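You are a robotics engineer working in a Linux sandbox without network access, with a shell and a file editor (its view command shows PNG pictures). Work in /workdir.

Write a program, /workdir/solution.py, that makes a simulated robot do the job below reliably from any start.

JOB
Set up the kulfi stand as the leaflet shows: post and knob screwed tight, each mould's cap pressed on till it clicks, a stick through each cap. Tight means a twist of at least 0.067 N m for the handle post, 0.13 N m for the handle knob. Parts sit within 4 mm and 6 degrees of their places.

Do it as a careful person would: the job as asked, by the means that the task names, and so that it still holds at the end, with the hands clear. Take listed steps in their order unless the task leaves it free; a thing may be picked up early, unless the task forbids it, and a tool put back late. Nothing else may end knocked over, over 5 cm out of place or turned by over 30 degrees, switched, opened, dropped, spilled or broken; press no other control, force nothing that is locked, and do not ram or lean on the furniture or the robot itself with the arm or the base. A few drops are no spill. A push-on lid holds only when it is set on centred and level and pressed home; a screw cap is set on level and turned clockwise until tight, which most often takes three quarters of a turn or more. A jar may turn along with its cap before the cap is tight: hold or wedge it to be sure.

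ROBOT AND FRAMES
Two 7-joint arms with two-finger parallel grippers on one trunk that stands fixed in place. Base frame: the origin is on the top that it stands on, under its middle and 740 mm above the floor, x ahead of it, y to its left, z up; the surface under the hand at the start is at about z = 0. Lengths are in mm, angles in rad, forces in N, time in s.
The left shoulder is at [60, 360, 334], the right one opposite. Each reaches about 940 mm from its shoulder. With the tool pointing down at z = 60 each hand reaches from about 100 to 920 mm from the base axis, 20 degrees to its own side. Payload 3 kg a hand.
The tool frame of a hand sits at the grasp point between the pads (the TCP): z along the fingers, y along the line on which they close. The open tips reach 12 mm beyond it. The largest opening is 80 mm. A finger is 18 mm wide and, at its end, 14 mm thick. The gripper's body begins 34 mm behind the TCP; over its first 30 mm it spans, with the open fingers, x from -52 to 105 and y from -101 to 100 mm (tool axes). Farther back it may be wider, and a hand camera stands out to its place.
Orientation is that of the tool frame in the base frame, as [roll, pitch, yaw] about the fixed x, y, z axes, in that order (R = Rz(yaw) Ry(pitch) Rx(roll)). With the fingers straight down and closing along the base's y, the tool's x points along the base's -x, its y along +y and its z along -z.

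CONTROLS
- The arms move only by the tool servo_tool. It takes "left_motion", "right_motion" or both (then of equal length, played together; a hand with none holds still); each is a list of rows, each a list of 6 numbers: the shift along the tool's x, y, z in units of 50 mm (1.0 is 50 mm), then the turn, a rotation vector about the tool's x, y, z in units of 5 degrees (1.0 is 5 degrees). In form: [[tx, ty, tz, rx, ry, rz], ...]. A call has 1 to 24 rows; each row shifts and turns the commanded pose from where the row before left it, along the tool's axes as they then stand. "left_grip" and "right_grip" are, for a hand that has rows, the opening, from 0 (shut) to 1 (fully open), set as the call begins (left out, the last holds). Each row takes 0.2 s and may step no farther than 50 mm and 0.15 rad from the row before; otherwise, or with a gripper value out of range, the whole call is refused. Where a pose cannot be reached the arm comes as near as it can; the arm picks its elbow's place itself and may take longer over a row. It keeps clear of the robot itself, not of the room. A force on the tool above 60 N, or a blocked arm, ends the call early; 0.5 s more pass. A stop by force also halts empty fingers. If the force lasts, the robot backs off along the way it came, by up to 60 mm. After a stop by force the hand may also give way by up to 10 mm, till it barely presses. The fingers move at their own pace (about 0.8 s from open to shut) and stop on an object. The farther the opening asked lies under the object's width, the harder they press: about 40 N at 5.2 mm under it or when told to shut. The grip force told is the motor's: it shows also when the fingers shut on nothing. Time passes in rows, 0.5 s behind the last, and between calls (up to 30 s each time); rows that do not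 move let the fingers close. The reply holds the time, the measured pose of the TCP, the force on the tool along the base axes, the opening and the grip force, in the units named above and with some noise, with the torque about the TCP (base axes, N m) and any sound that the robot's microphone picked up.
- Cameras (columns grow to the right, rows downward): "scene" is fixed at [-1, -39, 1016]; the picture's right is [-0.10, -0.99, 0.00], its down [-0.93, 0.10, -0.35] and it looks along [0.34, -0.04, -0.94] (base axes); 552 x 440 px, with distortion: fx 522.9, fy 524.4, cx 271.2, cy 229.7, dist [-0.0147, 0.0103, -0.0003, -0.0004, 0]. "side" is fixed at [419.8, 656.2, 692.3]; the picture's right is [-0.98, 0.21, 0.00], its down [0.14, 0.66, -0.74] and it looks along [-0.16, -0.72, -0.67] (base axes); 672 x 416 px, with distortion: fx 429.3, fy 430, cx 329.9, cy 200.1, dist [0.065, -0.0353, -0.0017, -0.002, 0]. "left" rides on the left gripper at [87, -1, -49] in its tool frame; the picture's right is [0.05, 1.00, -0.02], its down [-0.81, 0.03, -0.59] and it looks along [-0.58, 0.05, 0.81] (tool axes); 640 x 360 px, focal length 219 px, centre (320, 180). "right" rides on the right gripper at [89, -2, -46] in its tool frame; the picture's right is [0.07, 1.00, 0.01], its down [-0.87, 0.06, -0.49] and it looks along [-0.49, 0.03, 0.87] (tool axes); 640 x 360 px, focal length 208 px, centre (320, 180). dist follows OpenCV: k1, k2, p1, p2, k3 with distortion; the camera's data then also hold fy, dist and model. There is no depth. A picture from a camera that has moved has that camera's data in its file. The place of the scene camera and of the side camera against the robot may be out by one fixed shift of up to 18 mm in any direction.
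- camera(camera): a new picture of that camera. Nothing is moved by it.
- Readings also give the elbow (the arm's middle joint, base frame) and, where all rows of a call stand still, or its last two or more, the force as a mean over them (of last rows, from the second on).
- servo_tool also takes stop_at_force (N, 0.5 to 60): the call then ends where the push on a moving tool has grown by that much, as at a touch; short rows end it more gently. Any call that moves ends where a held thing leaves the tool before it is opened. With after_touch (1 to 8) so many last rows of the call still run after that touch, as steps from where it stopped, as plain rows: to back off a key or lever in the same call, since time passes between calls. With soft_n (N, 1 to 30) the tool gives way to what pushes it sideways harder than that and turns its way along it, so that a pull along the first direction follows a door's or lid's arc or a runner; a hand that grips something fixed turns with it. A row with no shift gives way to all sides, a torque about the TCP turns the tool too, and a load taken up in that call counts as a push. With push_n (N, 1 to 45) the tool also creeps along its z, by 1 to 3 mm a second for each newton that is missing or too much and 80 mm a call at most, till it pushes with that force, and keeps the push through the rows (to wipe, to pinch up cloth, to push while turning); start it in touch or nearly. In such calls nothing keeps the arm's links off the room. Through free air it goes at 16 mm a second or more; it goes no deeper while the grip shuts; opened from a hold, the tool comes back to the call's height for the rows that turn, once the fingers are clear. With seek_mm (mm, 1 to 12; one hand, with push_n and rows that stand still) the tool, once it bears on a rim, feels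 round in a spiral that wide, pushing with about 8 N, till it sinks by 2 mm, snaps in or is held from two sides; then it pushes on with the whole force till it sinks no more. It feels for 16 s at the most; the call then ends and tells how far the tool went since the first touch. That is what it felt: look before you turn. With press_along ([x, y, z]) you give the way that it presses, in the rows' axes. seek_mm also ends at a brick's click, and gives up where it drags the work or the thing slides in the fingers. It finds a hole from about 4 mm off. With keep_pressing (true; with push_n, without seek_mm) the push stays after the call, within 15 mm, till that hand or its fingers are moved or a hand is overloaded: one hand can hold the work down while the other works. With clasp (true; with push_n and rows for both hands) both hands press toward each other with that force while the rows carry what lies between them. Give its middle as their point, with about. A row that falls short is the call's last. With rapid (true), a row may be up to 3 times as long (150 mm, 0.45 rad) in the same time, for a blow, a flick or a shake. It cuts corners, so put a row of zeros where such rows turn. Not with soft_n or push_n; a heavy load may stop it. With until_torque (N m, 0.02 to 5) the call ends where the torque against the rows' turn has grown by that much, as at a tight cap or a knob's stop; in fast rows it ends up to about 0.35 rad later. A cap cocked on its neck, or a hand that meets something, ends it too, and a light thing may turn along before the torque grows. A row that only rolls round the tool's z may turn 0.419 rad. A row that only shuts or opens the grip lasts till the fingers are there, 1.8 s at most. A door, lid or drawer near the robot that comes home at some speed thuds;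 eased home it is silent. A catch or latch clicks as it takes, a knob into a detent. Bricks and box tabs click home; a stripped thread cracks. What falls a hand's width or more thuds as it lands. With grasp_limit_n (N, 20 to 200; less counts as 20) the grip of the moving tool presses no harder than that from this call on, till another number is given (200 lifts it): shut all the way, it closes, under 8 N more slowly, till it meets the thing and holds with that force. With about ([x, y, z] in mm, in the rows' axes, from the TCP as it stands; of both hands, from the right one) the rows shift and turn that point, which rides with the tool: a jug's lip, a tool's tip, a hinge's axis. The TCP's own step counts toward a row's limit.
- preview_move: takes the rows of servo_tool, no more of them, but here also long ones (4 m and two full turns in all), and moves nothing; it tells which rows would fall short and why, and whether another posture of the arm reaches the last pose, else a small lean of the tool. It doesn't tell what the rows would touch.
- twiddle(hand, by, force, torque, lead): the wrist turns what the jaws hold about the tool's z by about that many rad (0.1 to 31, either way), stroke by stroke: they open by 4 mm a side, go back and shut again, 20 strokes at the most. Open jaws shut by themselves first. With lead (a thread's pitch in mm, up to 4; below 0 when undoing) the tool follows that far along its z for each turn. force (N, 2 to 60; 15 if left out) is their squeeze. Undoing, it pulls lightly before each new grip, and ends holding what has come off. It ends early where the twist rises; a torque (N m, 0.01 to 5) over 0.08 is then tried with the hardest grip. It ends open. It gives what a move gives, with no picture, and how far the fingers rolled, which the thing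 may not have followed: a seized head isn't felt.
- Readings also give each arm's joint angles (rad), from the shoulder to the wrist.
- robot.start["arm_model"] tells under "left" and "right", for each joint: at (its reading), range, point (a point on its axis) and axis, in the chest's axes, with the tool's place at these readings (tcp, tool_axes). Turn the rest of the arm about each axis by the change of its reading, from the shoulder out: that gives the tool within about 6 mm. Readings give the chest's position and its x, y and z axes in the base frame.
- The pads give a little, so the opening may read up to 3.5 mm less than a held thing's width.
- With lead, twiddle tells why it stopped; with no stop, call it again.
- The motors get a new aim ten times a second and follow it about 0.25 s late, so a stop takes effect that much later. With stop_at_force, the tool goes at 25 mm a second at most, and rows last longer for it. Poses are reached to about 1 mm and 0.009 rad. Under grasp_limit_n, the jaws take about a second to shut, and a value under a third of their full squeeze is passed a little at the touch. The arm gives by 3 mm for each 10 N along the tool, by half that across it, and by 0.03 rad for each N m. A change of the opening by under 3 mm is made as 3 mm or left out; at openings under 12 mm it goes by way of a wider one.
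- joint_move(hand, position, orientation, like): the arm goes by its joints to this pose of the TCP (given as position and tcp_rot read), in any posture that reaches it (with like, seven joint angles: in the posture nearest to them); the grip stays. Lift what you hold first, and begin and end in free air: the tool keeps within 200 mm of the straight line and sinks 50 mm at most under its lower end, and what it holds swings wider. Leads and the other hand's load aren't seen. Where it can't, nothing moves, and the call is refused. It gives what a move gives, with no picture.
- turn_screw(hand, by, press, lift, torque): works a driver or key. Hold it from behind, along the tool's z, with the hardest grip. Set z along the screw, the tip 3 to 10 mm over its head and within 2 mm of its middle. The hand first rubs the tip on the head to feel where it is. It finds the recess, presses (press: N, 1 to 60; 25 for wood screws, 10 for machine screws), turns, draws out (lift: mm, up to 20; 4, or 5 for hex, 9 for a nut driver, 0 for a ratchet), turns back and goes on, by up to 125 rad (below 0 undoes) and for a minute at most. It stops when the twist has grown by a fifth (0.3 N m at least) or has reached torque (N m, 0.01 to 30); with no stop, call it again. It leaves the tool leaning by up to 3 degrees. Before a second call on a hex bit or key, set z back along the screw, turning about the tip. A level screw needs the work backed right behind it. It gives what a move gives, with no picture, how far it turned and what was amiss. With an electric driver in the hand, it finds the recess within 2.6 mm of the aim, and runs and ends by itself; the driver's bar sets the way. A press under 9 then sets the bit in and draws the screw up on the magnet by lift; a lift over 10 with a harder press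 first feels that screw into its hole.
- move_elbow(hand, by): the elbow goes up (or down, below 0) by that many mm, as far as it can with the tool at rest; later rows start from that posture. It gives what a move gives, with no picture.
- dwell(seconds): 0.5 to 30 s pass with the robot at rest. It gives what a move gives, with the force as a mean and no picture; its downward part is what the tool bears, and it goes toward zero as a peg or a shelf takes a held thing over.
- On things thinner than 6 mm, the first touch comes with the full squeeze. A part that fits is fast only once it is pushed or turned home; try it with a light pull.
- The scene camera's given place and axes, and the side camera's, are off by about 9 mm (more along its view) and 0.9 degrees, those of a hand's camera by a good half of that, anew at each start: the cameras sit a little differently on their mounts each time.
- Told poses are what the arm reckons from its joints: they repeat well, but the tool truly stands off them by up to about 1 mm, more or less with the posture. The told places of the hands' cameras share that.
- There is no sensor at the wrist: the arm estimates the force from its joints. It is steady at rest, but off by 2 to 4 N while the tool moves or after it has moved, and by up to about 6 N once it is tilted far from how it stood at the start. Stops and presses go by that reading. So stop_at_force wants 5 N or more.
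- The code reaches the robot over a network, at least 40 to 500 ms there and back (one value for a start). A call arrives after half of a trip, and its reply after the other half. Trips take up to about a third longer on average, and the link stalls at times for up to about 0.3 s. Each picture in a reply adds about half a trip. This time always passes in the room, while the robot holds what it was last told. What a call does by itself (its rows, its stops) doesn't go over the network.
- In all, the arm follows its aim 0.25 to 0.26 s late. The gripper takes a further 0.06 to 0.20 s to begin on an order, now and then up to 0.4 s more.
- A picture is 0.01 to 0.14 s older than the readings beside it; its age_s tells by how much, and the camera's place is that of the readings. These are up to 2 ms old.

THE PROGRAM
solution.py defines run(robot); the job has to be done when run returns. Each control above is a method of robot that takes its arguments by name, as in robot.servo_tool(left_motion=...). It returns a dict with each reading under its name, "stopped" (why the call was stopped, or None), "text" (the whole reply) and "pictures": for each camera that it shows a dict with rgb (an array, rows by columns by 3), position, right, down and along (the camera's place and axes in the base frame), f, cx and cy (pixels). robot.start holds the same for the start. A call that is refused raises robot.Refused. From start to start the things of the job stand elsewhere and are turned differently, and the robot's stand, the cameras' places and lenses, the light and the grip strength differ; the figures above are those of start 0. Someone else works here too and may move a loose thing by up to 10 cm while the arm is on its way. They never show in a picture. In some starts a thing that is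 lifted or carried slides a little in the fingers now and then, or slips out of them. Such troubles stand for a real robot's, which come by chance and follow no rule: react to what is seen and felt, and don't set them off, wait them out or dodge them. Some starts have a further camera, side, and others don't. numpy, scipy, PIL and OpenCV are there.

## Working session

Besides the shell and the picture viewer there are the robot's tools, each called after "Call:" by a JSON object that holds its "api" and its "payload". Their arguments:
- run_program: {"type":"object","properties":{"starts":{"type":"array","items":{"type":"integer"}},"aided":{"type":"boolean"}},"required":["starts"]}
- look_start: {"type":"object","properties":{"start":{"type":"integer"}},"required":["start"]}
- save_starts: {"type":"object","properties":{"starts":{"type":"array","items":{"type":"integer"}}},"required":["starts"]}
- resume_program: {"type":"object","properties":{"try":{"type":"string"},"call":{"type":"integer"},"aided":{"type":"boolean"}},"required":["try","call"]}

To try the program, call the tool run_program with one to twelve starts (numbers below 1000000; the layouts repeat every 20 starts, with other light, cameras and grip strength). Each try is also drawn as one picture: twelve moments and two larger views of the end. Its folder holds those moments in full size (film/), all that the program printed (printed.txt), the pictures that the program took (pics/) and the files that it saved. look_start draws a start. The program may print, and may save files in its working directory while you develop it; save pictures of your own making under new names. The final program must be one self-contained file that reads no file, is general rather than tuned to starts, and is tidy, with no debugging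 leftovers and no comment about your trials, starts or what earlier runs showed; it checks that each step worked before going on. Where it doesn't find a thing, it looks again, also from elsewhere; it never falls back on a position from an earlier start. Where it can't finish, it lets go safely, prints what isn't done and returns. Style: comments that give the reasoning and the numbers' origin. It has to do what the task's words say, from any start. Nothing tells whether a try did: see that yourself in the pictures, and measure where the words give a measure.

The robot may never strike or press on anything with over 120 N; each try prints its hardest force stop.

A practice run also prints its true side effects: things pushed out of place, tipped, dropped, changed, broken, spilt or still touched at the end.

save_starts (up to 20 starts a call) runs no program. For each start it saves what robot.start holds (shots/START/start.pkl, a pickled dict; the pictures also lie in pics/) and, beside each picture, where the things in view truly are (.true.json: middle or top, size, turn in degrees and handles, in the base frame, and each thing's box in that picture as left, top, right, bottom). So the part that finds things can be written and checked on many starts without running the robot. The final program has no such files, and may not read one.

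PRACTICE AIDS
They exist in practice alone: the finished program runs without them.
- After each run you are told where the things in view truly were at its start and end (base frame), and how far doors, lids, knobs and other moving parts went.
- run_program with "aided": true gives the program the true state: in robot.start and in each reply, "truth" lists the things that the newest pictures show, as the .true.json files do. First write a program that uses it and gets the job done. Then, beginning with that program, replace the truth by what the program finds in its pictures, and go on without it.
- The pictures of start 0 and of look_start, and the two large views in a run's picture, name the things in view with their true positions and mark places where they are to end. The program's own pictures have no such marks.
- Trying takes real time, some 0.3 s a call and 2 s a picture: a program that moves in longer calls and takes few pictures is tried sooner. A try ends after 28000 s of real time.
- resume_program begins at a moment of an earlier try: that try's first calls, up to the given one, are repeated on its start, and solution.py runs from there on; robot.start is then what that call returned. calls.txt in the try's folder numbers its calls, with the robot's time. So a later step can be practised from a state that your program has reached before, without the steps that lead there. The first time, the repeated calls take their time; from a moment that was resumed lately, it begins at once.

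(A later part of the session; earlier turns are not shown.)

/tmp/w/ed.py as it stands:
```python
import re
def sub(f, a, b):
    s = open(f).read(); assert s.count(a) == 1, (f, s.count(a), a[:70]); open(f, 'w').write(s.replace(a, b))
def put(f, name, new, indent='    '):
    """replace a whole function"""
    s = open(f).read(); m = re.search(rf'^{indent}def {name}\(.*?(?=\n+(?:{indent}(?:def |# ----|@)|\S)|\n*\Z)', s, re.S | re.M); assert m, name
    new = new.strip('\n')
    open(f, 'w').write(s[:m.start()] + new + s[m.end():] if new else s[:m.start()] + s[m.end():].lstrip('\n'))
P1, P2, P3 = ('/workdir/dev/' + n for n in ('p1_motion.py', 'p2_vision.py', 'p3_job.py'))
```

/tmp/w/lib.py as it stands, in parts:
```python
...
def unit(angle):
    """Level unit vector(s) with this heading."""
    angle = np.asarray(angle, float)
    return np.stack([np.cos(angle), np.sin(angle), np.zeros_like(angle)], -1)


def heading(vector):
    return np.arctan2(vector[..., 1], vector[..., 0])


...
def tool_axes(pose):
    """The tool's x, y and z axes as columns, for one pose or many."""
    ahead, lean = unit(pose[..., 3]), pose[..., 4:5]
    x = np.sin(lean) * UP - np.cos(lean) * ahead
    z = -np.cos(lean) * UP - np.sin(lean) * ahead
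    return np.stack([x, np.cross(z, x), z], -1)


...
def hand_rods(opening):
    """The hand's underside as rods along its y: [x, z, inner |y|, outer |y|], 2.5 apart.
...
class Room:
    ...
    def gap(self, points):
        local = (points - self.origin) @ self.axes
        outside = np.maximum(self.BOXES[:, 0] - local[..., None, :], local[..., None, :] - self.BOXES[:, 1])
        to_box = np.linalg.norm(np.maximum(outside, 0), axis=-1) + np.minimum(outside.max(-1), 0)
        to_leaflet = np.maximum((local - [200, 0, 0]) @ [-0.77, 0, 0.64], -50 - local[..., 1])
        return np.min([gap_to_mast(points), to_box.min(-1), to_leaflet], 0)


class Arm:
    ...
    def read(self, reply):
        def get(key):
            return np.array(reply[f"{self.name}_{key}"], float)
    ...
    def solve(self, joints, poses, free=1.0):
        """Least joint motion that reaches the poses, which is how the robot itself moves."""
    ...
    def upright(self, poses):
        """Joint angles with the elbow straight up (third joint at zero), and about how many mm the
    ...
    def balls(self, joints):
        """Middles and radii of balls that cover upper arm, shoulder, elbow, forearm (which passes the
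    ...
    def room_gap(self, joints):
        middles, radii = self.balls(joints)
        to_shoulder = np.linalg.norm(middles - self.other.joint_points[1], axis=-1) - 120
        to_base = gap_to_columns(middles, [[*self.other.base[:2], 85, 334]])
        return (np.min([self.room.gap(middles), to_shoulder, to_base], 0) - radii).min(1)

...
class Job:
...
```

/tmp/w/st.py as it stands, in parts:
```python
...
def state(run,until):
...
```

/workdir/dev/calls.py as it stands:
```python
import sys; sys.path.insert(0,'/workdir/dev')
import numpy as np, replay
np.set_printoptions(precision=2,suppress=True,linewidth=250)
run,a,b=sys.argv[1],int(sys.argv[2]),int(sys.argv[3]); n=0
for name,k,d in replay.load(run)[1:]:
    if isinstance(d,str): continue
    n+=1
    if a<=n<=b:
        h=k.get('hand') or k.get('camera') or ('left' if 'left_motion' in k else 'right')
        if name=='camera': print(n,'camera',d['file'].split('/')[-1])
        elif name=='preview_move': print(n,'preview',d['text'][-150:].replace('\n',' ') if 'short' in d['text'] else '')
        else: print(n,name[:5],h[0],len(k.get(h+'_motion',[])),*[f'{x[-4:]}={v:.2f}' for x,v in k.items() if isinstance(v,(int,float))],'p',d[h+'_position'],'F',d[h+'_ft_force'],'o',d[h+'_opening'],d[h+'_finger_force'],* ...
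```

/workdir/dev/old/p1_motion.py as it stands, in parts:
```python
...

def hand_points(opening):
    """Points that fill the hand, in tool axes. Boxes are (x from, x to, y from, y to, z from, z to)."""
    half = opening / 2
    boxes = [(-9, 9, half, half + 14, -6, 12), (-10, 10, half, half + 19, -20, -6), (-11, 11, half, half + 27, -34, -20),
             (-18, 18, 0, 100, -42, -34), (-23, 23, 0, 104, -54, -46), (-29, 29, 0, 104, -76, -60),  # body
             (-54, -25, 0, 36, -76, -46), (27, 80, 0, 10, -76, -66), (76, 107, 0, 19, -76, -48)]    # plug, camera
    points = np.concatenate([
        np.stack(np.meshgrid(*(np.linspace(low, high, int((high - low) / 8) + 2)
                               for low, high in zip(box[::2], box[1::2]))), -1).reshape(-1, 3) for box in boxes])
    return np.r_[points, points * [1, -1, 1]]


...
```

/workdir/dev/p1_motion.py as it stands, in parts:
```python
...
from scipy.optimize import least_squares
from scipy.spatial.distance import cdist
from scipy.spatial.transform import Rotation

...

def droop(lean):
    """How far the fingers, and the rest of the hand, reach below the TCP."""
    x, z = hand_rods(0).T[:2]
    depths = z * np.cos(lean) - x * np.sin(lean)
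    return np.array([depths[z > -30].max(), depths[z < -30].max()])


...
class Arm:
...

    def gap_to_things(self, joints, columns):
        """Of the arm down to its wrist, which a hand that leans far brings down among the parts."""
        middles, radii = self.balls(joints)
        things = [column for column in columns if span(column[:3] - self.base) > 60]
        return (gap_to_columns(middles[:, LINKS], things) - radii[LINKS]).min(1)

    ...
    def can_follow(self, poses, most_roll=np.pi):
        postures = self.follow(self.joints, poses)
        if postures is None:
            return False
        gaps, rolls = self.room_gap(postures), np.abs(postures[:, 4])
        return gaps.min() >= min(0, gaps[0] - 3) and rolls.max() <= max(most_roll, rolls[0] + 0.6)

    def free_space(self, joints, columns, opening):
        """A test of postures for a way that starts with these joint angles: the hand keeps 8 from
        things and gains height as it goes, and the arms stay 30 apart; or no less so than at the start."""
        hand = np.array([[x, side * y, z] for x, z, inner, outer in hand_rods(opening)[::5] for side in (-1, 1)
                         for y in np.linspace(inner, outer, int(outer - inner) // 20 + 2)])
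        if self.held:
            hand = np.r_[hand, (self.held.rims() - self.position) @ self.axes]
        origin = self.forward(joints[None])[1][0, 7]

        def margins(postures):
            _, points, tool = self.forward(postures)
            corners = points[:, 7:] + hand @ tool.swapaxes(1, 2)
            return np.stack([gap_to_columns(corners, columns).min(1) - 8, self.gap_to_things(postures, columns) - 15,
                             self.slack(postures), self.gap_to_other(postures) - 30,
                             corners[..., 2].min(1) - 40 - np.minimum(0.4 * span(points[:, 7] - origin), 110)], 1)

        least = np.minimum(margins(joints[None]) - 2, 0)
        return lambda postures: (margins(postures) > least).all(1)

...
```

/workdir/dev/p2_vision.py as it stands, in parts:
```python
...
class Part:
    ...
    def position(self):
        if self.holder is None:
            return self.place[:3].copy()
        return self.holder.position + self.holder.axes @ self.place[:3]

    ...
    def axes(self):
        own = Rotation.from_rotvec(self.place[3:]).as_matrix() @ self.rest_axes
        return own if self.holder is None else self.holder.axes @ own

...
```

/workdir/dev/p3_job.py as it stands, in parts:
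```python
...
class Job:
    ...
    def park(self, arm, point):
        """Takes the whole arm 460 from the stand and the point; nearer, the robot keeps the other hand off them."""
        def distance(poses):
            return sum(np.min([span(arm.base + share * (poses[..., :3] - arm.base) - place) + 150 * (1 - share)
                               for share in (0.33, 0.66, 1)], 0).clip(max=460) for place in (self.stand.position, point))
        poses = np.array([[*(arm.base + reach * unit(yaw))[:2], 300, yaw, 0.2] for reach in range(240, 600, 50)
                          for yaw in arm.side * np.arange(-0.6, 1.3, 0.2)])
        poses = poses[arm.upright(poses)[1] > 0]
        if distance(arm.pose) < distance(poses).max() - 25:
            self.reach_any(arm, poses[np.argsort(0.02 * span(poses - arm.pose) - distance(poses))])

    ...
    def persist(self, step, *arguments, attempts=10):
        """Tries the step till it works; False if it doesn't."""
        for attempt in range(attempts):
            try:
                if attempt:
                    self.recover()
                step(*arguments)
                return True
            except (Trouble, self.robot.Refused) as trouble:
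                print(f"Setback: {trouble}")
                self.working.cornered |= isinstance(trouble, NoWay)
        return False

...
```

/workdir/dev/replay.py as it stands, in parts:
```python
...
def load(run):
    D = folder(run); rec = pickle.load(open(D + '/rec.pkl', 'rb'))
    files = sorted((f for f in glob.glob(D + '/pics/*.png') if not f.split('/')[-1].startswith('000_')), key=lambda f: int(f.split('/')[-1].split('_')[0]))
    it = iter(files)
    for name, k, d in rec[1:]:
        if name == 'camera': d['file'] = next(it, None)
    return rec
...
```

View /workdir/runs/051_start2006/film.png

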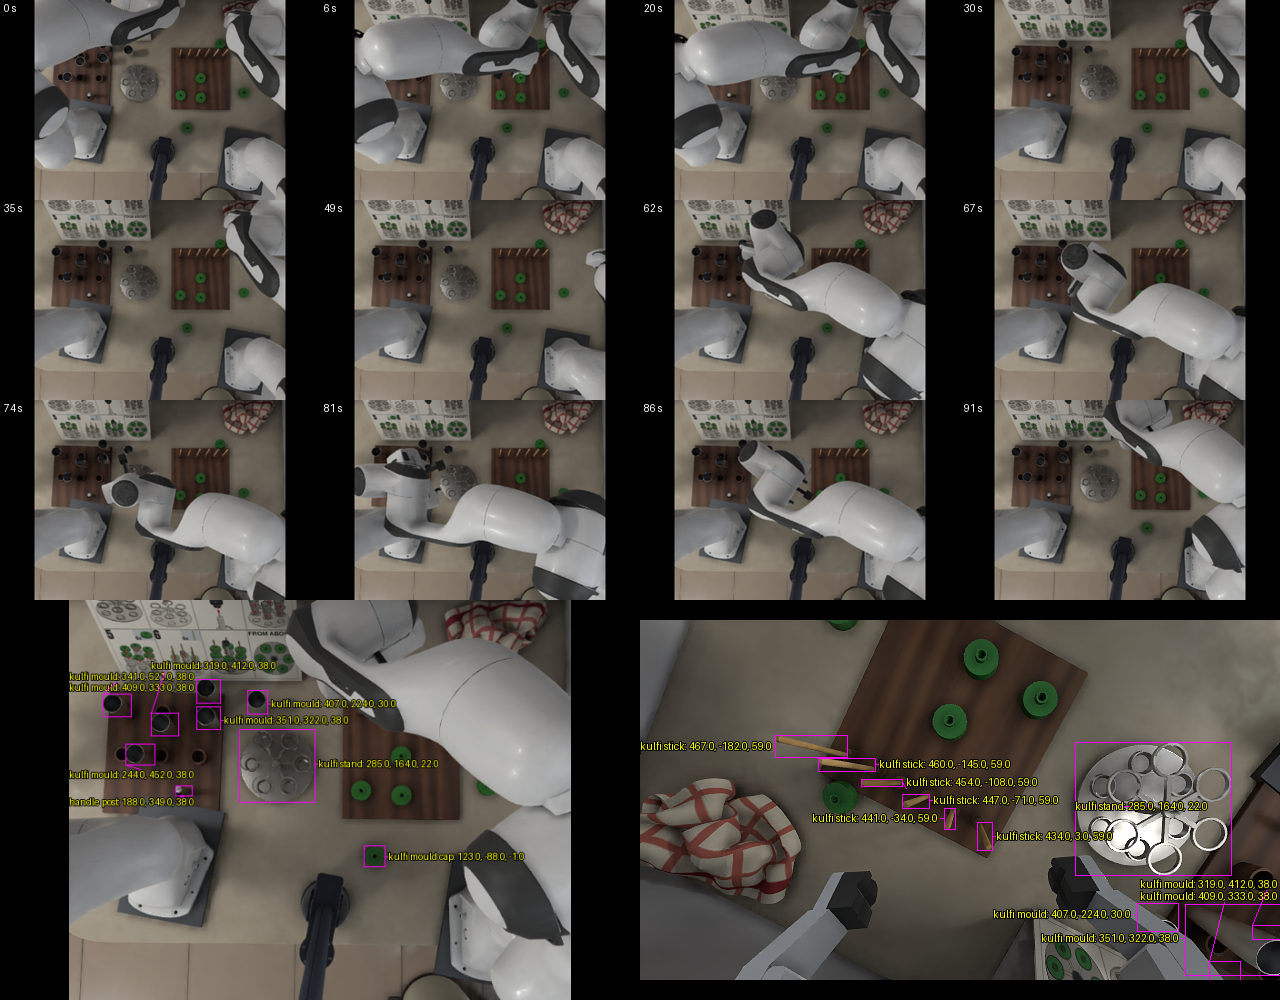

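```bash
cd /tmp/w; cat > a.py <<'E'
from st import *
j=state('051_start2006',47)
arm=j.right
print(j.room.origin,np.degrees(M.heading(j.room.axes[:,0])),arm.base,(arm.base-j.room.origin)@j.room.axes, arm.pose, arm.joints)
poses = np.array([[*(arm.base + reach * M.unit(yaw))[:2], 300, yaw, 0.2] for reach in range(240, 600, 50) for yaw in arm.side * np.arange(-1.0, 1.3, 0.2)])
q,s=arm.upright(poses)
print(s.reshape(8,-1).round())
m,r=arm.balls(q)
g=j.room.gap(m)-r
print(g.argmin(1).reshape(8,-1))
E
python3 a.py; cd /workdir; grep -h "find_stand =" runs/0[45]*_start{6,26,46,66,86,106,126,146,1006}/log.txt 2>/dev/null
```

```text
[7 20s] < find_stand = [290.  166.   -5.    0.    0.    0.7] [0.94] err[5.  2.  4.5] room 11
[7 18s] < find_stand = [286.  162.   -5.    0.    0.    0.7] [0.98] err[ 1.  -2.   5.8] room 10
[6 20s] < find_stand = [283.  166.   -5.    0.    0.    0.7] [0.94]  room 10Traceback (most recent call last):
  File "/tmp/w/a.py", line 2, in <module>
    j=state('051_start2006',47)
  File "/tmp/w/st.py", line 18, in state
    views=[v.__dict__ for v in last[0]],start=j.robot.start),open(f,'wb'))
                               ~~~~^^^
IndexError: list index out of range
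```

```bash
cd /workdir; sed -n 425,463p runs/051_start2011/log.txt | cut -c1-250; python3 dev/calls.py 051_start2011 1269 1277 q | cut -c1-300
```

```text
[1174 1440s]    robot says no left [237.46 816.6  300.     1.2    0.2 ]  row 3,4,5,6,7,8 (row 3: the arm would meet the other arm; short by 28.0 mm and 0.07 rad; another posture of the arm reaches the last pose)
[1175 1440s]    robot says no left [255.57 863.2  300.     1.2    0.2 ]  row 2,3,4,5,6,7,8,9,10,11,12,13,14,15,16,17,18,19,20,21,22,23,24 (row 2: the arm would meet the other arm; short by 31.0 mm and 0.052 rad; another po
[1176 1440s]    robot says no left [255.57 863.2  300.     1.2    0.2 ]  row 3,4,5,6,7,8 (row 3: the arm would meet the other arm; short by 28.0 mm and 0.07 rad; another posture of the arm reaches the last pose)
[1177 1440s]    robot says no left [273.69 909.8  300.     1.2    0.2 ]  row 2,3,4,5,6,7,8,9,10,11,12,13,14,15,16,17,18,19,20,21,22,23,24 (row 2: the arm would meet the other arm; short by 32.0 mm and 0.052 rad; another po
[1178 1440s]    robot says no left [273.69 909.8  300.     1.2    0.2 ]  row 3,4,5,6,7 (row 3: the arm would meet the other arm; short by 28.0 mm and 0.07 rad; another posture of the arm reaches the last pose)
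[1179 1440s]    robot says no left [557.27 570.19 300.     0.4    0.2 ]  row 3,4,5,6,7,8,9,10,11,12,13,14,15,16,17,18,19,20,21,22,23,24 (row 3: the arm would meet the other arm; short by 63.0 mm and 0.122 rad; another post
[1180 1440s]    robot says no left [557.27 570.19 300.     0.4    0.2 ]  row 4,5,6,7,8,9,10 (row 4: the arm would meet the other arm; short by 29.0 mm and 0.087 rad; another posture of the arm reaches the last pose)
[1181 1440s]    robot says no left [511.22 550.71 300.     0.4    0.2 ]  row 3,4,5,6,7,8,9,10,11,12,13,14,15,16,17,18,19,20,21,22,23,24 (row 3: the arm would meet the other arm; short by 61.0 mm and 0.122 rad; another post
[1182 1440s]    robot says no left [511.22 550.71 300.     0.4    0.2 ]  row 4,5,6,7,8,9,10,11 (row 4: the arm would meet the other arm; short by 29.0 mm and 0.087 rad; another posture of the arm reaches the last pose)
[1183 1440s]    robot says no left [465.17 531.24 300.     0.4    0.2 ]  row 3,4,5,6,7,8,9,10,11,12,13,14,15,16,17,18,19,20,21,22,23,24 (row 3: the arm would meet the other arm; short by 44.0 mm and 0.087 rad; another post
[1184 1440s]    robot says no left [465.17 531.24 300.     0.4    0.2 ]  row 4,5,6,7,8,9,10,11 (row 4: the arm would meet the other arm; short by 29.0 mm and 0.087 rad; another posture of the arm reaches the last pose)
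[1185 1440s]    robot says no left [419.11 511.77 300.     0.4    0.2 ]  row 3,4,5,6,7,8,9,10,11,12,13,14,15,16,17,18,19,20,21,22,23,24 (row 3: the arm would meet the other arm; short by 43.0 mm and 0.087 rad; another post
[1186 1440s]    robot says no left [419.11 511.77 300.     0.4    0.2 ]  row 4,5,6,7,8,9,10,11 (row 4: the arm would meet the other arm; short by 29.0 mm and 0.087 rad; another posture of the arm reaches the last pose)
[1187 1440s]    robot says no left [373.06 492.3  300.     0.4    0.2 ]  row 3,4,5,6,7,8,9,10,11,12,13,14,15,16,17,18,19,20,21,22,23,24 (row 3: the arm would meet the other arm; short by 38.0 mm and 0.07 rad; another postu
[1188 1440s]    robot says no left [373.06 492.3  300.     0.4    0.2 ]  row 4,5,6,7,8,9,10,11 (row 4: the arm would meet the other arm; short by 29.0 mm and 0.087 rad; another posture of the arm reaches the last pose)
[1190 1453s] < retreat [ 1.21  0.81  0.03  1.04 -0.21  1.53 -0.64] [ 339.9 -299.6  249.4   -1.9    0.3]  = left 8 [ 324.91 -221.95  208.45   -1.72    0.08] crowd [-0.]
[1192 1456s] < way_out [ 1.09  0.44  0.07  1.77 -0.08  1.   -0.51]  184.31 = left 2
[1194 1460s] < swing [ 1.01  0.12  0.    2.24 -0.31  1.21 -0.47] = True [ 1.02  0.12 -0.01  2.25 -0.3   1.21 -0.47]
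[1207 1476s] < survey right [ 391.77 -160.41   65.  ] = 3 cap (330,-187,3:0.97) (386,-264,3:0.96) (252,-95,4:0.93) | stick (436,-178,3:0.95) (431,-218,3:0.93) (427,-258,3:0.90) (440,-139,3:0.87) (424,-298,3:0.87) (444,-99,3:0.83)
[1207 1476s] < search stick = None None
[1207 1476s] < search cap = None None
[1207 1476s] < choose_part cap = (right,False,cap[ 385.73 -264.23    3.39])
[1216 1487s] < survey right [ 385.64 -264.09   12.37] = 3 cap (386,-264,3:0.97) (329,-187,3:0.94) (252,-94,3:0.80) | stick (427,-257,3:0.93) (423,-297,3:0.92) (436,-178,3:0.88) (440,-139,3:0.83) (444,-99,3:0.83) (432,-218,3:0.81)
[1216 1487s] < nearest cap [ 385.64 -264.09   12.37] = [ 385.61 -263.93    3.49   -0.      0.01    0.  ] 0.97 
[1217 1487s] < choose_grasp right False cap[ 385.61 -263.93    3.49] (V,V,V) = None
[1217 1487s] > turn_stand right cap
[1228 1509s] < over_handle knob = (right,[295.37  91.67 149.32   4.32   0.  ],4.70)
[1239 1525s] < track_stand (V,V) = 1.14 [ 295.25   90.85   -5.38 -126.01] 
[1239 1525s] !! TROUBLE no free seat was within reach in turn_stand
[1239 1525s] > recover
[1240 1526s] > add cap
[1240 1526s] < search stick = None None
[1240 1526s] < search cap = None None
[1240 1526s] < choose_part cap = (left,False,cap[ 385.61 -263.93    3.49])
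[1245 1538s]    robot says no left [ 346.4  -264.79  243.     -1.14    0.  ]  row 22,23,24 (row 22: the arm would meet the other arm; short by 13.0 mm and 0.017 rad; no clear posture reaches the last pose from here; it does wit
[1252 1552s]    joints off left [ 392.65 -214.21  243.     -0.34    0.  ] [ 1.14  0.43 -0.11  1.7   0.05  1.01  0.67] [ 1.32  0.45 -0.32  1.7   0.16  1.02  0.6 ]
[1255 1553s]    robot says no left [ 384.08 -303.23  243.      0.36    0.  ]  row 2,3,4,5,6,7 (row 2: the arm would meet the other arm; short by 13.0 mm and 0.105 rad; no clear posture reaches the last pose from here; it does w
[1256 1553s]    robot says no left [ 384.08 -303.23  243.      0.36    0.  ]  row 22,23,24 (row 22: the arm would meet the other arm; short by 69.0 mm and 0.07 rad; no clear posture reaches the last pose from here; it does with
[1257 1553s]    robot says no left [ 367.43 -309.58  219.09    0.36    0.3 ]  row 2,3,4,5,6,7,8 (row 2: the arm would meet the other arm; short by 13.0 mm and 0.105 rad; no clear posture reaches the last pose from here; it does
1269 preview rt: row 2, 3, 4, 5, 6, 7, 8 (row 2: the arm would meet the other arm; short by 5.0 mm and 0.105 rad; another posture of the arm reaches the last pose)
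1270 preview 
1271 servo l 24 grip=1.00 p [415.7, -179.6, 212.9] F [0.6, 0.7, 0.6] o 79.8 0.0 q [ 0.97  0.45 -0.06  1.76  0.39  1.01  1.21]  
1272 servo l 4 grip=1.00 p [396.1, -244.7, 219.2] F [0.7, 1.1, 1.3] o 79.8 0.0 q [ 1.02  0.58 -0.03  1.54  0.35  1.09  1.25]  
1273 camera 1335_left.png
1274 preview 
1275 servo l 6 grip=1.00 p [430.4, -250.3, 210.1] F [1.5, 0.4, -0.1] o 79.8 0.1 q [0.94 0.64 0.01 1.49 0.43 1.06 1.11] STOP 
1276 servo l 3 p [426.4, -253.5, 212.5] F [0.9, -0.6, 0.7] o 79.8 0.1 q [0.93 0.64 0.02 1.46 0.45 1.09 1.13]  
1277 preview 
```

```bash
cd /tmp/w; sed -i 's/views=\[v.__dict__ for v in last\[0\]\]/views=[v.__dict__ for v in (last[0] if last else [])]/' st.py; python3 a.py; cd /workdir;  grep -v "robot says no" runs/051_start2011/log.txt | awk -F'[][ ]' '$2>880 && $2<1245' | cut -c1-220
```

```text
[285. 171.  -0.] 10.0 [  60.  -360.1    0. ] [-313.81 -483.96    0.  ] [442.9  -17.7  204.1    0.73   0.55] [ 0.91  0.38 -0.19  1.85  0.06  1.46 -0.05]
[[-139. -118.  -91.  -59.  -23.  -39.  -72. -107. -137. -162. -189. -206.]
 [ -96.  -84.  -67.  -46.  -21.  -47.  -90. -134. -172. -203. -235. -255.]
 [ -67.  -54.  -44.  -33.  -20.  -56. -109. -161. -207. -245. -282. -304.]
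 [ -43.  -35.  -25.  -21.  -18.  -65. -127. -188. -242. -286. -328. -353.]
 [ -21.  -17.  -12.  -10.  -17.  -73. -145. -216. -277. -327. -374. -402.]
 [  -4.   -4.   -3.   -6.   -8.  -82. -163. -243. -312. -369. -420. -451.]
 [   7.    5.   -1.   -6.   -8.  -91. -182. -270. -347. -410. -466. -500.]
 [   7.    5.   -1.   -6.   -9.  -99. -200. -297. -382. -452. -512. -549.]]
[[ 5  5  5  5  5 10 10 15 15 12 12 12]
 [ 5  5  5  5  5 10 10 15 15 12 12 12]
 [ 1  1  5  5  5 10 10 15 15 12 12 12]
 [ 1  1  1  5  5 10 10 15 15 12 12 12]
 [ 1  1  1  5  5 10 10 15 15 12 12 12]
 [ 0  0  0  3  3 10 10 15 15 12 12 12]
 [ 3  3  3  3  3 10 10 15 15 12 12 12]
 [ 3  3  3  3 12 10 10 15 15 12 12 12]]
[887 1123s] < survey right [ 241.97 -152.56    9.  ] = 3 cap (252,-95,4:0.97) (339,-98,4:0.97) (330,-188,4:0.97) (236,-258,4:0.96) (317,-291,4:0.96) | stick (436,-178,3:0.94) (440,-139,3:0.90) (431,-218,3:0.89) (421,-296
[897 1133s] < survey right [  92.18 -144.71    9.  ] = 3 cap (252,-95,3:0.97) (339,-98,4:0.97) (330,-188,4:0.97) (236,-259,3:0.96) (317,-291,4:0.96) (25,-239,-4:0.76) | stick (436,-178,3:0.94) (440,-139,3:0.90) (431,-218
[897 1133s] < search cap = None None
[897 1133s] < choose_part cap = (left,True,cap[  25.25 -239.13   -4.42])
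[914 1165s] < survey left [  25.07 -238.84    4.55] = 3 cap (236,-258,3:0.99) (252,-95,3:0.97) (339,-98,4:0.97) (330,-188,4:0.97) (317,-291,4:0.96) (25,-238,-5:0.87) | stick (436,-178,3:0.94) (440,-139,3:0.90) (431,-218,
[914 1165s] < nearest cap [  25.07 -238.84    4.55] = [  25.31 -238.4    -5.49   -0.03    0.      0.  ] 0.87 
[914 1165s] < retreat [ 1.07  0.72  0.41  2.   -2.37  0.06  1.93] [  30.16 -210.7    34.47   -1.75   -0.55]  = left 14 [ 100.34 -185.6   197.5    -1.82   -0.58] crowd [-0.]
[915 1165s] < retreat [ 1.74  0.66 -0.15  1.92 -2.71 -0.02 -3.41] [  22.96 -210.38   34.47   -7.77   -0.55]  = left 15 [  98.53 -168.41  211.06   -7.67   -0.79] crowd [-0.]
[920 1165s] < way_out [ 1.77  0.11 -0.33  2.28 -2.73  0.04 -3.49]  184.31 = left 3
[922 1165s] < choose_grasp left True cap[  25.31 -238.4    -5.49] (V,V,V) = [  25.37 -237.92   11.44   -7.77   -0.55] ROLLED [ 1.77  0.11 -0.33  2.28 -2.73  0.04 -3.49]
[932 1190s] < swing [ 1.77  0.11 -0.33  2.28 -2.73  0.04 -3.49] = True [ 1.67  0.11 -0.23  2.29 -2.65  0.05 -3.58]
[936 1194s] > seize left cap[  25.31 -238.18   -4.86] [  25.3  -237.83   12.07   -7.77   -0.55]
[938 1198s] < seize left cap[  25.31 -238.18   -4.86] [  25.3  -237.83   12.07   -7.77   -0.55] = [  26.3  -237.5    11.9    -7.77   -0.55] open 46.7 upright -0.54
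[939 1200s] < take cap = open 46.7 w 47.9 held [ 8.28 -0.   14.58  0.    0.    0.  ]
[941 1201s] < retreat [ 1.78  0.57 -0.2   1.99 -2.7  -0.05 -3.42] [  21.3  -199.2    65.4    -7.77   -0.55]  = left 14 [  99.43 -156.26  210.63   -7.7    -0.73] crowd [-0.]
[943 1206s] < way_out [ 1.75  0.11 -0.32  2.27 -2.75 -0.04 -3.5 ]  198.08 = left 3
[951 1216s] < swing [ 0.79 -0.18  0.    2.8  -0.65  0.02 -2.46] = True [ 0.8  -0.18 -0.02  2.8  -0.68  0.02 -2.44]
[959 1227s] < track_stand (V,V) = 0.11 [295.37  93.    -5.38  13.62] 
[970 1240s] < bring left False = (1,[310.32 150.94  95.13  -2.88  -0.52]) held [10.17 -0.15 12.25 -0.03 -1.18  0.02]
[971 1241s]    stopped: stopped in row 4 (left hand): the force on the tool changed by as much as was asked; the commanded pose now li
[972 1243s]    stopped: stopped in row 6 (left hand): the force on the tool changed by as much as was asked; the commanded pose now li
[972 1243s]    heard: snap
[973 1244s]    stopped: stopped in row 3 (left hand): the force on the tool changed by as much as was asked; the commanded pose now li
[973 1244s] < lower left [310.32 150.94  95.13  -2.88  -0.52] 14 = 1.27
[973 1244s] > press_home left
[986 1261s] < track_stand (V,V) = 0.06 [295.39  92.96  -5.38  13.62] 
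[986 1261s] < confirm cap left 1 = 0.81 off [ 1.22  1.04 -0.43]  True
[986 1261s] > add cap
[1001 1279s] < survey right [ 391.77 -160.41   65.  ] = 3 cap (236,-258,3:0.99) (329,-187,3:0.97) (339,-98,5:0.96) (317,-291,4:0.96) (252,-95,3:0.94) | stick (431,-218,3:0.95) (435,-178,3:0.93) (427,-257,3:0.90) (444,-99
[1001 1279s] < search stick = None None
[1001 1279s] < search cap = None None
[1001 1279s] < choose_part cap = (right,False,cap[339.12 -98.47   4.9 ])
[1010 1291s] < survey right [338.66 -98.13  13.87] = 3 cap (236,-258,3:0.99) (339,-98,3:0.97) (252,-95,4:0.97) (317,-291,4:0.96) (329,-188,3:0.96) | stick (431,-218,3:0.93) (444,-99,3:0.91) (436,-178,3:0.88) (440,-139,3:
[1010 1291s] < nearest cap [338.66 -98.13  13.87] = [338.96 -98.14   3.27   0.03   0.02   0.  ] 0.97 
[1012 1291s] < choose_grasp right False cap[338.96 -98.14   3.27] (V,V,V) = [339.26 -98.57  19.99   1.83   0.45] 
[1018 1300s] > seize right cap[339.37 -98.18   2.52] [339.39 -98.63  19.24   1.83   0.45]
[1020 1304s] < seize right cap[339.37 -98.18   2.52] [339.39 -98.63  19.24   1.83   0.45] = [338.8  -98.6   19.2    1.83   0.45] open 46.7 upright 0.47
[1021 1305s] < take cap = open 46.7 w 47.9 held [-7.49 -0.   14.9   0.    0.    0.  ]
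[1027 1310s] < track_stand (V) = 0.68 [295.53  92.33  -5.38  13.65] 
[1029 1312s] < track_stand (V) = 0.21 [295.71  92.26  -5.38  13.64] 
[1030 1313s] < bring right False = (3,[235.48  77.86  96.58   2.36   0.48]) held [-7.31 -0.54 15.5  -0.02 -0.6  -0.01]
[1031 1316s]    stopped: stopped in row 10 (right hand): the force on the tool changed by as much as was asked; the commanded pose now 
[1032 1317s]    stopped: stopped in row 4 (right hand): the force on the tool changed by as much as was asked; the commanded pose now l
[1032 1317s]    heard: snap
[1032 1317s] < lower right [235.48  77.86  96.58   2.36   0.48] 14 = -1.08
[1032 1317s] > press_home right
[1043 1329s] < track_stand (V,V) = 0.95 [295.43  91.7   -5.38  13.95] 
[1043 1329s] < confirm cap right 3 = 0.87 off [-0.62  0.29 -1.95]  True
[1043 1329s] > add cap
[1043 1329s] < search stick = None None
[1043 1329s] < search cap = None None
[1043 1329s] < choose_part cap = (right,False,cap[ 236.35 -257.86    3.01])
[1053 1342s] < survey right [ 236.38 -257.82   11.99] = 3 cap (317,-291,4:0.97) (236,-258,4:0.96) (329,-187,4:0.95) (252,-95,4:0.90) | stick (444,-99,3:0.91) (423,-297,3:0.89) (427,-257,3:0.88) (435,-178,3:0.84) (431,-21
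[1053 1342s] < nearest cap [ 236.38 -257.82   11.99] = [ 236.12 -258.31    3.97   -0.01   -0.01    0.  ] 0.96 
[1055 1342s] < choose_grasp right False cap[ 236.12 -258.31    3.97] (V,V,V) = [ 236.04 -258.15   20.96    0.87    0.6 ] 
[1060 1351s] > seize right cap[ 235.99 -258.64    3.35] [ 236.08 -258.35   20.34    0.87    0.6 ]
[1062 1354s] < seize right cap[ 235.99 -258.64    3.35] [ 236.08 -258.35   20.34    0.87    0.6 ] = [ 235.7  -258.5    20.4     0.88    0.6 ] open 46.5 upright 0.57
[1063 1355s] < take cap = open 46.5 w 47.9 held [-9.63 -0.   14.06  0.    0.    0.  ]
[1069 1362s] < track_stand (V) = 0.26 [295.22  91.84  -5.38  13.96] 
[1071 1364s] < track_stand (V) = 0.31 [294.98  91.92  -5.38  13.92] 
[1073 1366s] < bring right False = (5,[337.01  47.71  97.22   0.26   0.59]) held [-10.12  -0.19  14.61   0.02  -0.95   0.01]
[1074 1368s]    stopped: stopped in row 9 (right hand): the force on the tool changed by as much as was asked; the commanded pose now l
[1074 1368s]    heard: snap
[1075 1370s]    stopped: stopped in row 3 (right hand): the force on the tool changed by as much as was asked; the commanded pose now l
[1075 1370s] < lower right [337.01  47.71  97.22   0.26   0.59] 14 = -1.02
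[1075 1370s] > press_home right
[1087 1382s] < track_stand (V,V) = 0.48 [295.37  91.67  -5.38  13.89] 
[1087 1382s] < confirm cap right 5 = 0.87 off [-0.42 -0.62 -1.04]  True
[1087 1382s] > add cap
[1087 1382s] < search stick = None None
[1087 1382s] < search cap = None None
[1087 1382s] < choose_part cap = (right,False,cap[ 316.86 -290.96    3.83])
[1097 1394s] < survey right [ 316.88 -290.87   12.81] = 3 cap (317,-291,4:0.96) (329,-187,4:0.94) (252,-94,4:0.89) | stick (427,-257,3:0.94) (423,-297,3:0.88) (435,-178,3:0.84) (431,-218,3:0.83) (444,-99,3:0.80) (440,-13
[1097 1394s] < nearest cap [ 316.88 -290.87   12.81] = [ 316.8  -290.74    3.55    0.03    0.02    0.  ] 0.96 
[1099 1394s] < choose_grasp right False cap[ 316.8  -290.74    3.55] (V,V,V) = [ 317.12 -291.22   19.67    0.09    0.3 ] 
[1102 1400s] !! TROUBLE a cap is no longer where it was in take
[1102 1400s] > recover
[1104 1403s] > add cap
[1104 1403s] < search stick = None None
[1104 1403s] < search cap = None None
[1104 1403s] < choose_part cap = (left,False,cap[ 316.8  -290.74    3.55])
[1138 1436s] < survey left [ 316.98 -291.01   12.53] = 3 cap (386,-264,3:0.99) (330,-187,3:0.98) (253,-94,3:0.92) | stick (431,-218,3:0.94) (436,-178,3:0.89) (424,-297,3:0.88) (428,-257,3:0.88) (444,-99,3:0.80) (440,-139
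[1138 1436s] !! TROUBLE a cap is no longer where it was in nearest
[1138 1436s] > recover
[1140 1440s] > add cap
[1190 1453s] < retreat [ 1.21  0.81  0.03  1.04 -0.21  1.53 -0.64] [ 339.9 -299.6  249.4   -1.9    0.3]  = left 8 [ 324.91 -221.95  208.45   -1.72    0.08] crowd [-0.]
[1192 1456s] < way_out [ 1.09  0.44  0.07  1.77 -0.08  1.   -0.51]  184.31 = left 2
[1194 1460s] < swing [ 1.01  0.12  0.    2.24 -0.31  1.21 -0.47] = True [ 1.02  0.12 -0.01  2.25 -0.3   1.21 -0.47]
[1207 1476s] < survey right [ 391.77 -160.41   65.  ] = 3 cap (330,-187,3:0.97) (386,-264,3:0.96) (252,-95,4:0.93) | stick (436,-178,3:0.95) (431,-218,3:0.93) (427,-258,3:0.90) (440,-139,3:0.87) (424,-298,3:0.87) (444,-9
[1207 1476s] < search stick = None None
[1207 1476s] < search cap = None None
[1207 1476s] < choose_part cap = (right,False,cap[ 385.73 -264.23    3.39])
[1216 1487s] < survey right [ 385.64 -264.09   12.37] = 3 cap (386,-264,3:0.97) (329,-187,3:0.94) (252,-94,3:0.80) | stick (427,-257,3:0.93) (423,-297,3:0.92) (436,-178,3:0.88) (440,-139,3:0.83) (444,-99,3:0.83) (432,-21
[1216 1487s] < nearest cap [ 385.64 -264.09   12.37] = [ 385.61 -263.93    3.49   -0.      0.01    0.  ] 0.97 
[1217 1487s] < choose_grasp right False cap[ 385.61 -263.93    3.49] (V,V,V) = None
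[1217 1487s] > turn_stand right cap
[1228 1509s] < over_handle knob = (right,[295.37  91.67 149.32   4.32   0.  ],4.70)
[1239 1525s] < track_stand (V,V) = 1.14 [ 295.25   90.85   -5.38 -126.01] 
[1239 1525s] !! TROUBLE no free seat was within reach in turn_stand
[1239 1525s] > recover
[1240 1526s] > add cap
[1240 1526s] < search stick = None None
[1240 1526s] < search cap = None None
[1240 1526s] < choose_part cap = (left,False,cap[ 385.61 -263.93    3.49])
```

```bash
cd /tmp/w; cat > b.py <<'E'
# model gap between the arms in all recorded calls of recent runs
import sys,pickle,glob,types; sys.path[:0]=['/workdir/dev','/tmp/w']
import numpy as np, lib as M
np.set_printoptions(precision=2,suppress=True,linewidth=200)
for f in sorted(glob.glob('/workdir/runs/05[01]_*/rec.pkl')+glob.glob('/workdir/runs/048_*/rec.pkl')):
    rec=pickle.load(open(f,'rb')); start=rec[0][2]
    j=M.Job(types.SimpleNamespace(start=start)); out=[]; n=0
    for name,k,d in rec[1:]:
        if isinstance(d,str): continue
        n+=1
        if name not in('servo_tool','joint_move'): continue
        for a in j.arms:
            if f'{a.name}_joint angles' in d: a.joints=np.array(d[f'{a.name}_joint angles'])
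        (m,r),(o,_)=j.left.balls(j.left.joints[None]),j.right.balls(j.right.joints[None])
        g=np.linalg.norm(m[0][:,None]-o[0],axis=-1)-r-r[:,None]
        out.append((round(g.min()),n,*map(int,np.unravel_index(g.argmin(),g.shape)),'other arm' in str(d.get('stopped'))))
    print(f.split('/')[-2],sorted(out)[:3],[o for o in out if o[-1]])
E
python3 b.py
```

```text
048_start1000 [(49, 758, 10, 4, False), (53, 698, 12, 4, False), (54, 700, 12, 4, False)] []
048_start1001 [(19, 964, 15, 4, False), (19, 965, 15, 4, False), (25, 957, 10, 4, False)] []
048_start1002 [(104, 264, 10, 4, False), (105, 265, 10, 4, False), (105, 266, 10, 4, False)] []
048_start1003 [(12, 9, 12, 14, False), (21, 252, 10, 4, False), (21, 253, 10, 4, False)] []
048_start1004 [(3, 1175, 12, 14, False), (15, 1217, 12, 14, False), (17, 1214, 12, 16, False)] []
048_start1005 [(51, 1093, 15, 11, False), (57, 1103, 15, 11, False), (60, 1095, 15, 11, False)] []
048_start1006 [(-5, 45, 12, 14, False), (1, 912, 11, 10, False), (13, 1007, 10, 1, False)] []
048_start1007 [(73, 513, 12, 4, False), (74, 511, 12, 4, False), (74, 514, 12, 4, False)] []
048_start1008 [(24, 51, 10, 4, False), (29, 59, 12, 4, False), (31, 50, 10, 4, False)] []
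048_start1009 [(6, 197, 3, 14, False), (6, 198, 3, 14, False), (6, 199, 3, 14, False)] []
050_start1010 [(110, 975, 3, 14, False), (114, 248, 12, 14, False), (114, 457, 12, 14, False)] []
050_start1011 [(23, 335, 3, 16, False), (23, 395, 3, 16, False), (23, 397, 3, 16, False)] []
050_start1012 [(8, 6, 12, 14, False), (44, 433, 10, 4, False), (45, 431, 10, 4, False)] []
050_start1013 [(22, 346, 3, 16, False), (29, 982, 3, 12, False), (29, 984, 3, 12, False)] []
050_start1014 [(45, 940, 12, 14, False), (52, 926, 15, 14, False), (69, 921, 16, 4, False)] []
050_start1015 [(21, 283, 3, 10, False), (29, 694, 10, 4, False), (31, 688, 10, 4, False)] []
050_start1016 [(23, 2, 12, 14, False), (24, 4, 12, 14, False), (28, 831, 3, 12, False)] []
050_start1017 [(-1, 663, 13, 14, False), (13, 660, 15, 14, False), (78, 670, 16, 14, False)] []
050_start1018 [(43, 943, 3, 12, False), (43, 945, 3, 12, False), (61, 877, 3, 12, False)] []
050_start1019 [(103, 2, 12, 14, False), (103, 4, 12, 14, False), (115, 714, 15, 12, False)] []
050_start1024 [(-1, 1454, 12, 14, False), (-1, 1455, 12, 14, False), (1, 1456, 12, 14, False)] []
050_start1028 [(11, 706, 12, 4, False), (12, 705, 12, 4, False), (13, 702, 12, 4, False)] []
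051_start1012 [(16, 6, 12, 14, False), (39, 446, 10, 4, False), (40, 451, 10, 4, False)] []
051_start1024 [(-2, 1151, 12, 14, False), (-1, 1155, 12, 14, False), (15, 1189, 12, 14, False)] []
051_start2000 [(64, 659, 12, 4, False), (66, 272, 10, 4, False), (66, 273, 10, 4, False)] []
051_start2001 [(40, 837, 15, 4, False), (43, 15, 12, 14, False), (61, 846, 12, 4, False)] []
051_start2002 [(14, 285, 3, 14, False), (15, 258, 3, 16, False), (15, 260, 3, 16, False)] []
051_start2003 [(19, 250, 10, 4, False), (19, 497, 15, 4, False), (19, 498, 15, 4, False)] []
051_start2005 [(17, 697, 16, 4, False), (17, 698, 16, 4, False), (17, 700, 16, 4, False)] []
051_start2006 [(39, 30, 3, 12, False), (39, 37, 3, 14, False), (55, 6, 12, 14, False)] []
051_start2007 [(73, 641, 12, 4, False), (73, 643, 12, 4, False), (74, 639, 12, 4, False)] []
051_start2008 [(20, 485, 12, 4, False), (21, 481, 12, 4, False), (23, 479, 12, 4, False)] []
051_start2009 [(5, 202, 3, 14, False), (5, 203, 3, 14, False), (6, 204, 3, 14, False)] []
051_start2011 [(9, 1278, 13, 14, False), (10, 1412, 13, 14, False), (14, 1276, 13, 14, False)] [(18, 1275, 13, 14, True), (16, 1409, 13, 14, True)]
```

```bash
cd /tmp/w; cat > b2.py <<'E'
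import sys,pickle,glob,types; sys.path[:0]=['/workdir/dev','/tmp/w']
import numpy as np, lib as M
np.set_printoptions(precision=2,suppress=True,linewidth=200)
rec=pickle.load(open('/workdir/runs/051_start2011/rec.pkl','rb')); start=rec[0][2]
j=M.Job(types.SimpleNamespace(start=start)); n=0
for name,k,d in rec[1:]:
    if isinstance(d,str): continue
    n+=1
    if n==1275:
        print(k['left_motion']); print(d['text'][:900])
        L=j.left; p,ax=L.position.copy(),L.axes.copy(); q=L.joints[None]
        print('right',j.right.pose,j.right.opening,'left',L.pose)
        def cloud(p,ax,o): 
            h=np.array([[x, side * y, z] for x, z, inner, outer in M.hand_rods(o)[::2] for side in (-1, 1) for y in np.linspace(inner, outer, int(outer - inner) // 6 + 2)]); return h,p+h@ax.T
        hr,cr=cloud(j.right.position,j.right.axes,j.right.opening)
        for row in k['left_motion']:
            p=p+ax@np.array(row[:3])*50; ax=ax@M.Rotation.from_rotvec(np.radians(5*np.array(row[3:]))).as_matrix()
            hl,cl=cloud(p,ax,80); D=M.cdist(cl,cr); a,b=np.unravel_index(D.argmin(),D.shape)
            pose=np.array([*p,M.heading(ax[:,1])-np.pi/2,np.arctan2(ax[2,0],-ax[2,2])]); q=L.solve(q,pose[None])[0]
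            (m,r),(o,_)=L.balls(q),j.right.balls(j.right.joints[None]); g=np.linalg.norm(m[0][:,None]-o[0],axis=-1)-r-r[:,None]
            print(pose,D.min().round(),hl[a],hr[b],g.min().round(),np.unravel_index(g.argmin(),g.shape))
        break
    if name in('servo_tool','joint_move'):
        for a in j.arms:
            if f'{a.name}_joint angles' in d: a.read(d)
E
python3 b2.py; ls /workdir/runs/051_start2011/pics | grep -A1 -B1 1335
```

```text
[[-0.0, 0.0, -0.0, -0.016677, -0.0, -0.005122], [-0.477308, -0.20032, -0.040144, 0.164005, 0.96242, -0.463635], [-0.477394, -0.204746, -0.082113, 0.202326, 0.96242, -0.44824], [-0.47373, -0.209314, -0.124346, 0.23922, 0.96242, -0.429684], [0.0, -0.0, 0.0, 0.0, 0.0, 0.0], [0.0, 0.0, 0.0, 0.0, 0.0, 0.0]]
clock: 1564.3
left_position: [430.4, -250.3, 210.1]
left_tcp_rot: [-3.043, -0.361, -2.775]
left_ft_force: [1.5, 0.4, -0.1]
left_torque: [-0.07, 0.03, 0.02]
left_opening: 79.8
left_finger_force: 0.1
left_joint angles: [0.937, 0.635, 0.009, 1.485, 0.428, 1.056, 1.11]
left_elbow: [210.0, 155.1, 540.0]
right_position: [513.8, -363.7, 300.5]
right_tcp_rot: [-3.119, -0.164, 3.046]
right_ft_force: [-0.9, 1.5, 2.0]
right_torque: [0.02, -0.18, -0.2]
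right_opening: 80.0
right_finger_force: 0.0
right_joint angles: [0.506, -0.175, -0.496, 2.297, -0.093, 1.164, 0.162]
right_elbow: [93.9, -386.1, 658.2]
left joints allow a turn about the tool's z of: [5.411, -1.047]
chest position: [0.2, -0.1, 333.9]
chest axes: [[1.0, 0.0001, -0.0003], [-0.0001, 1.0, 0.0], [0.0003, 0.0, 1.0]]
stops so far: 1, the hardest at 71 N
stopped in row 5 (left hand): the force on the tool passed its limit at 71 N (the reading
right [ 499.2  -360.4   299.3    -0.      0.19] 80.0 left [ 396.1  -244.7   219.2     0.44    0.3 ]
[ 396.1  -244.7   219.2     0.44    0.3 ] 1.0 [ -35.    -83.12 -117.06] [ 11.  68. -20.] 22.0 (np.int64(13), np.int64(14))
[ 421.54 -243.92  214.11    0.48    0.38] 2.0 [   3.62  -83.12 -110.  ] [ 10.    59.   -15.33] 5.0 (np.int64(13), np.int64(14))
[ 447.28 -242.12  209.02    0.52    0.47] 1.0 [ 25.97 -97.28 -78.13] [-9.  40.   7.5] 5.0 (np.int64(13), np.int64(14))
[ 473.26 -239.27  203.93    0.56    0.55] 3.0 [  35.    -41.56 -124.12] [-19. 103. -34.] 20.0 (np.int64(13), np.int64(14))
[ 473.26 -239.27  203.93    0.56    0.55] 3.0 [  35.    -41.56 -124.12] [-19. 103. -34.] 20.0 (np.int64(13), np.int64(14))
[ 473.26 -239.27  203.93    0.56    0.55] 3.0 [  35.    -41.56 -124.12] [-19. 103. -34.] 20.0 (np.int64(13), np.int64(14))
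1315_left.png
1335_left.json
1335_left.png
1348_right.json
```

View /workdir/start0/pics/000_side.png

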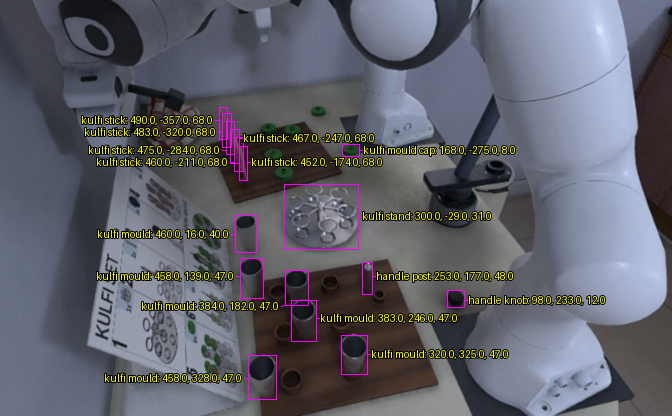

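```bash
cd /tmp/w; mkdir -p /workdir/dev/old7; cp /workdir/dev/p?_*.py /workdir/dev/old7/; cat > e63.py <<'E'
from ed import *
sub(P1,'''from scipy.spatial.distance import cdist
''','''from scipy.spatial import KDTree
from scipy.spatial.distance import cdist
''')
sub(P1,'''def droop(lean):''','''def hand_points(opening):
    """Points on these rods, up to 20 apart."""
    return np.array([[x, side * y, z] for x, z, inner, outer in hand_rods(opening)[::5] for side in (-1, 1)
                     for y in np.linspace(inner, outer, int(outer - inner) // 20 + 2)])


def droop(lean):''')
sub(P1,'''        hand = np.array([[x, side * y, z] for x, z, inner, outer in hand_rods(opening)[::5] for side in (-1, 1)
                         for y in np.linspace(inner, outer, int(outer - inner) // 20 + 2)])
''','''        hand = hand_points(opening)
''')
sub(P1,'''    def gap_to_things(self, joints, columns):''','''    def gap_between_hands(self, poses):
        """Up to 50. The robot lets a hand pass too close to the other one's open fingers."""
        hand = hand_points(80)
        other = KDTree(self.other.position + hand @ self.other.axes.T)
        gaps = other.query(poses[:, None, :3] + hand @ tool_axes(poses).swapaxes(1, 2), distance_upper_bound=50)[0]
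        return gaps.min(1, initial=50)

    def gap_to_things(self, joints, columns):''')
sub(P1,'''        gaps, rolls = self.room_gap(postures), np.abs(postures[:, 4])
        return gaps.min() >= min(0, gaps[0] - 3) and rolls.max() <= max(most_roll, rolls[0] + 0.6)
''','''        margins = self.room_gap(postures), self.gap_between_hands(np.r_[[self.pose], poses]) - 20
        rolls = np.abs(postures[:, 4])
        return all(gaps.min() >= min(0, gaps[0] - 3) for gaps in margins) and rolls.max() <= max(most_roll, rolls[0] + 0.6)
''')
sub(P3,'''        poses = poses[arm.upright(poses)[1] > 0]
        if distance''','''        # Where the arm's base stands close to the wall, no pose has the usual room to spare.
        slack = arm.upright(poses)[1]
        poses = poses[slack > min(0, slack.max() - 10)]
        if distance''')
sub(P3,'''        """Tries the step till it works; False if it doesn't."""''','''        """Tries the step till it works; False if it doesn't. A search or a fit that is left with
        nothing to work on counts as a failed attempt, too."""''')
sub(P3,'''except (Trouble, self.robot.Refused) as trouble:''','''except (Trouble, self.robot.Refused, ValueError, IndexError) as trouble:''')
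E
python3 e63.py; /workdir/dev/build; cat > b.py <<'E'
import sys,pickle,glob,types,time; sys.path[:0]=['/workdir/dev','/tmp/w']
import numpy as np, lib as M
np.set_printoptions(precision=2,suppress=True,linewidth=200)
for f in sorted(glob.glob('/workdir/runs/05[01]_*/rec.pkl')+glob.glob('/workdir/runs/048_*/rec.pkl')):
    rec=pickle.load(open(f,'rb')); start=rec[0][2]
    j=M.Job(types.SimpleNamespace(start=start)); out=[]; n=0; t=time.time()
    for name,k,d in rec[1:]:
        if isinstance(d,str): continue
        n+=1
        if name not in('servo_tool','joint_move'): continue
        for a in j.arms:
            if f'{a.name}_joint angles' in d: a.read(d)
        if np.linalg.norm(j.left.position-j.right.position)<400:
            g=j.left.gap_between_hands(j.left.pose[None])[0]
            if g<50: out.append((round(g),n))
    if out: print(f.split('/')[-2],sorted(out)[:12])
t=time.time(); j.left.gap_between_hands(np.tile(j.left.pose,(40,1))); print(time.time()-t)
E
python3 b.py
```

```text
2006 /tmp/w/lib.py
048_start1004 [(29, 1175)]
048_start1006 [(3, 608), (4, 912), (9, 839), (38, 826), (39, 598), (39, 600), (39, 653), (39, 655), (40, 466), (40, 510), (40, 512), (40, 555)]
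048_start1009 [(5, 1024), (15, 1007), (15, 1009), (15, 1010), (27, 1027), (28, 1045), (28, 1046)]
050_start1012 [(40, 6)]
050_start1014 [(10, 926), (25, 940)]
050_start1017 [(4, 663), (6, 660)]
050_start1024 [(5, 1425), (5, 1427), (5, 1428), (5, 1429), (5, 1430), (5, 1431), (5, 1433), (5, 1446), (14, 1457), (14, 1458), (25, 1413), (25, 1414)]
051_start1012 [(39, 6)]
051_start1024 [(33, 1151), (33, 1155)]
051_start2005 [(26, 704), (39, 718)]
051_start2011 [(3, 1190), (3, 1278), (4, 1272), (4, 1275), (4, 1276), (4, 1409), (4, 1412), (5, 1410), (6, 1137), (6, 1139), (6, 1140), (6, 1406)]
0.0064105987548828125
```

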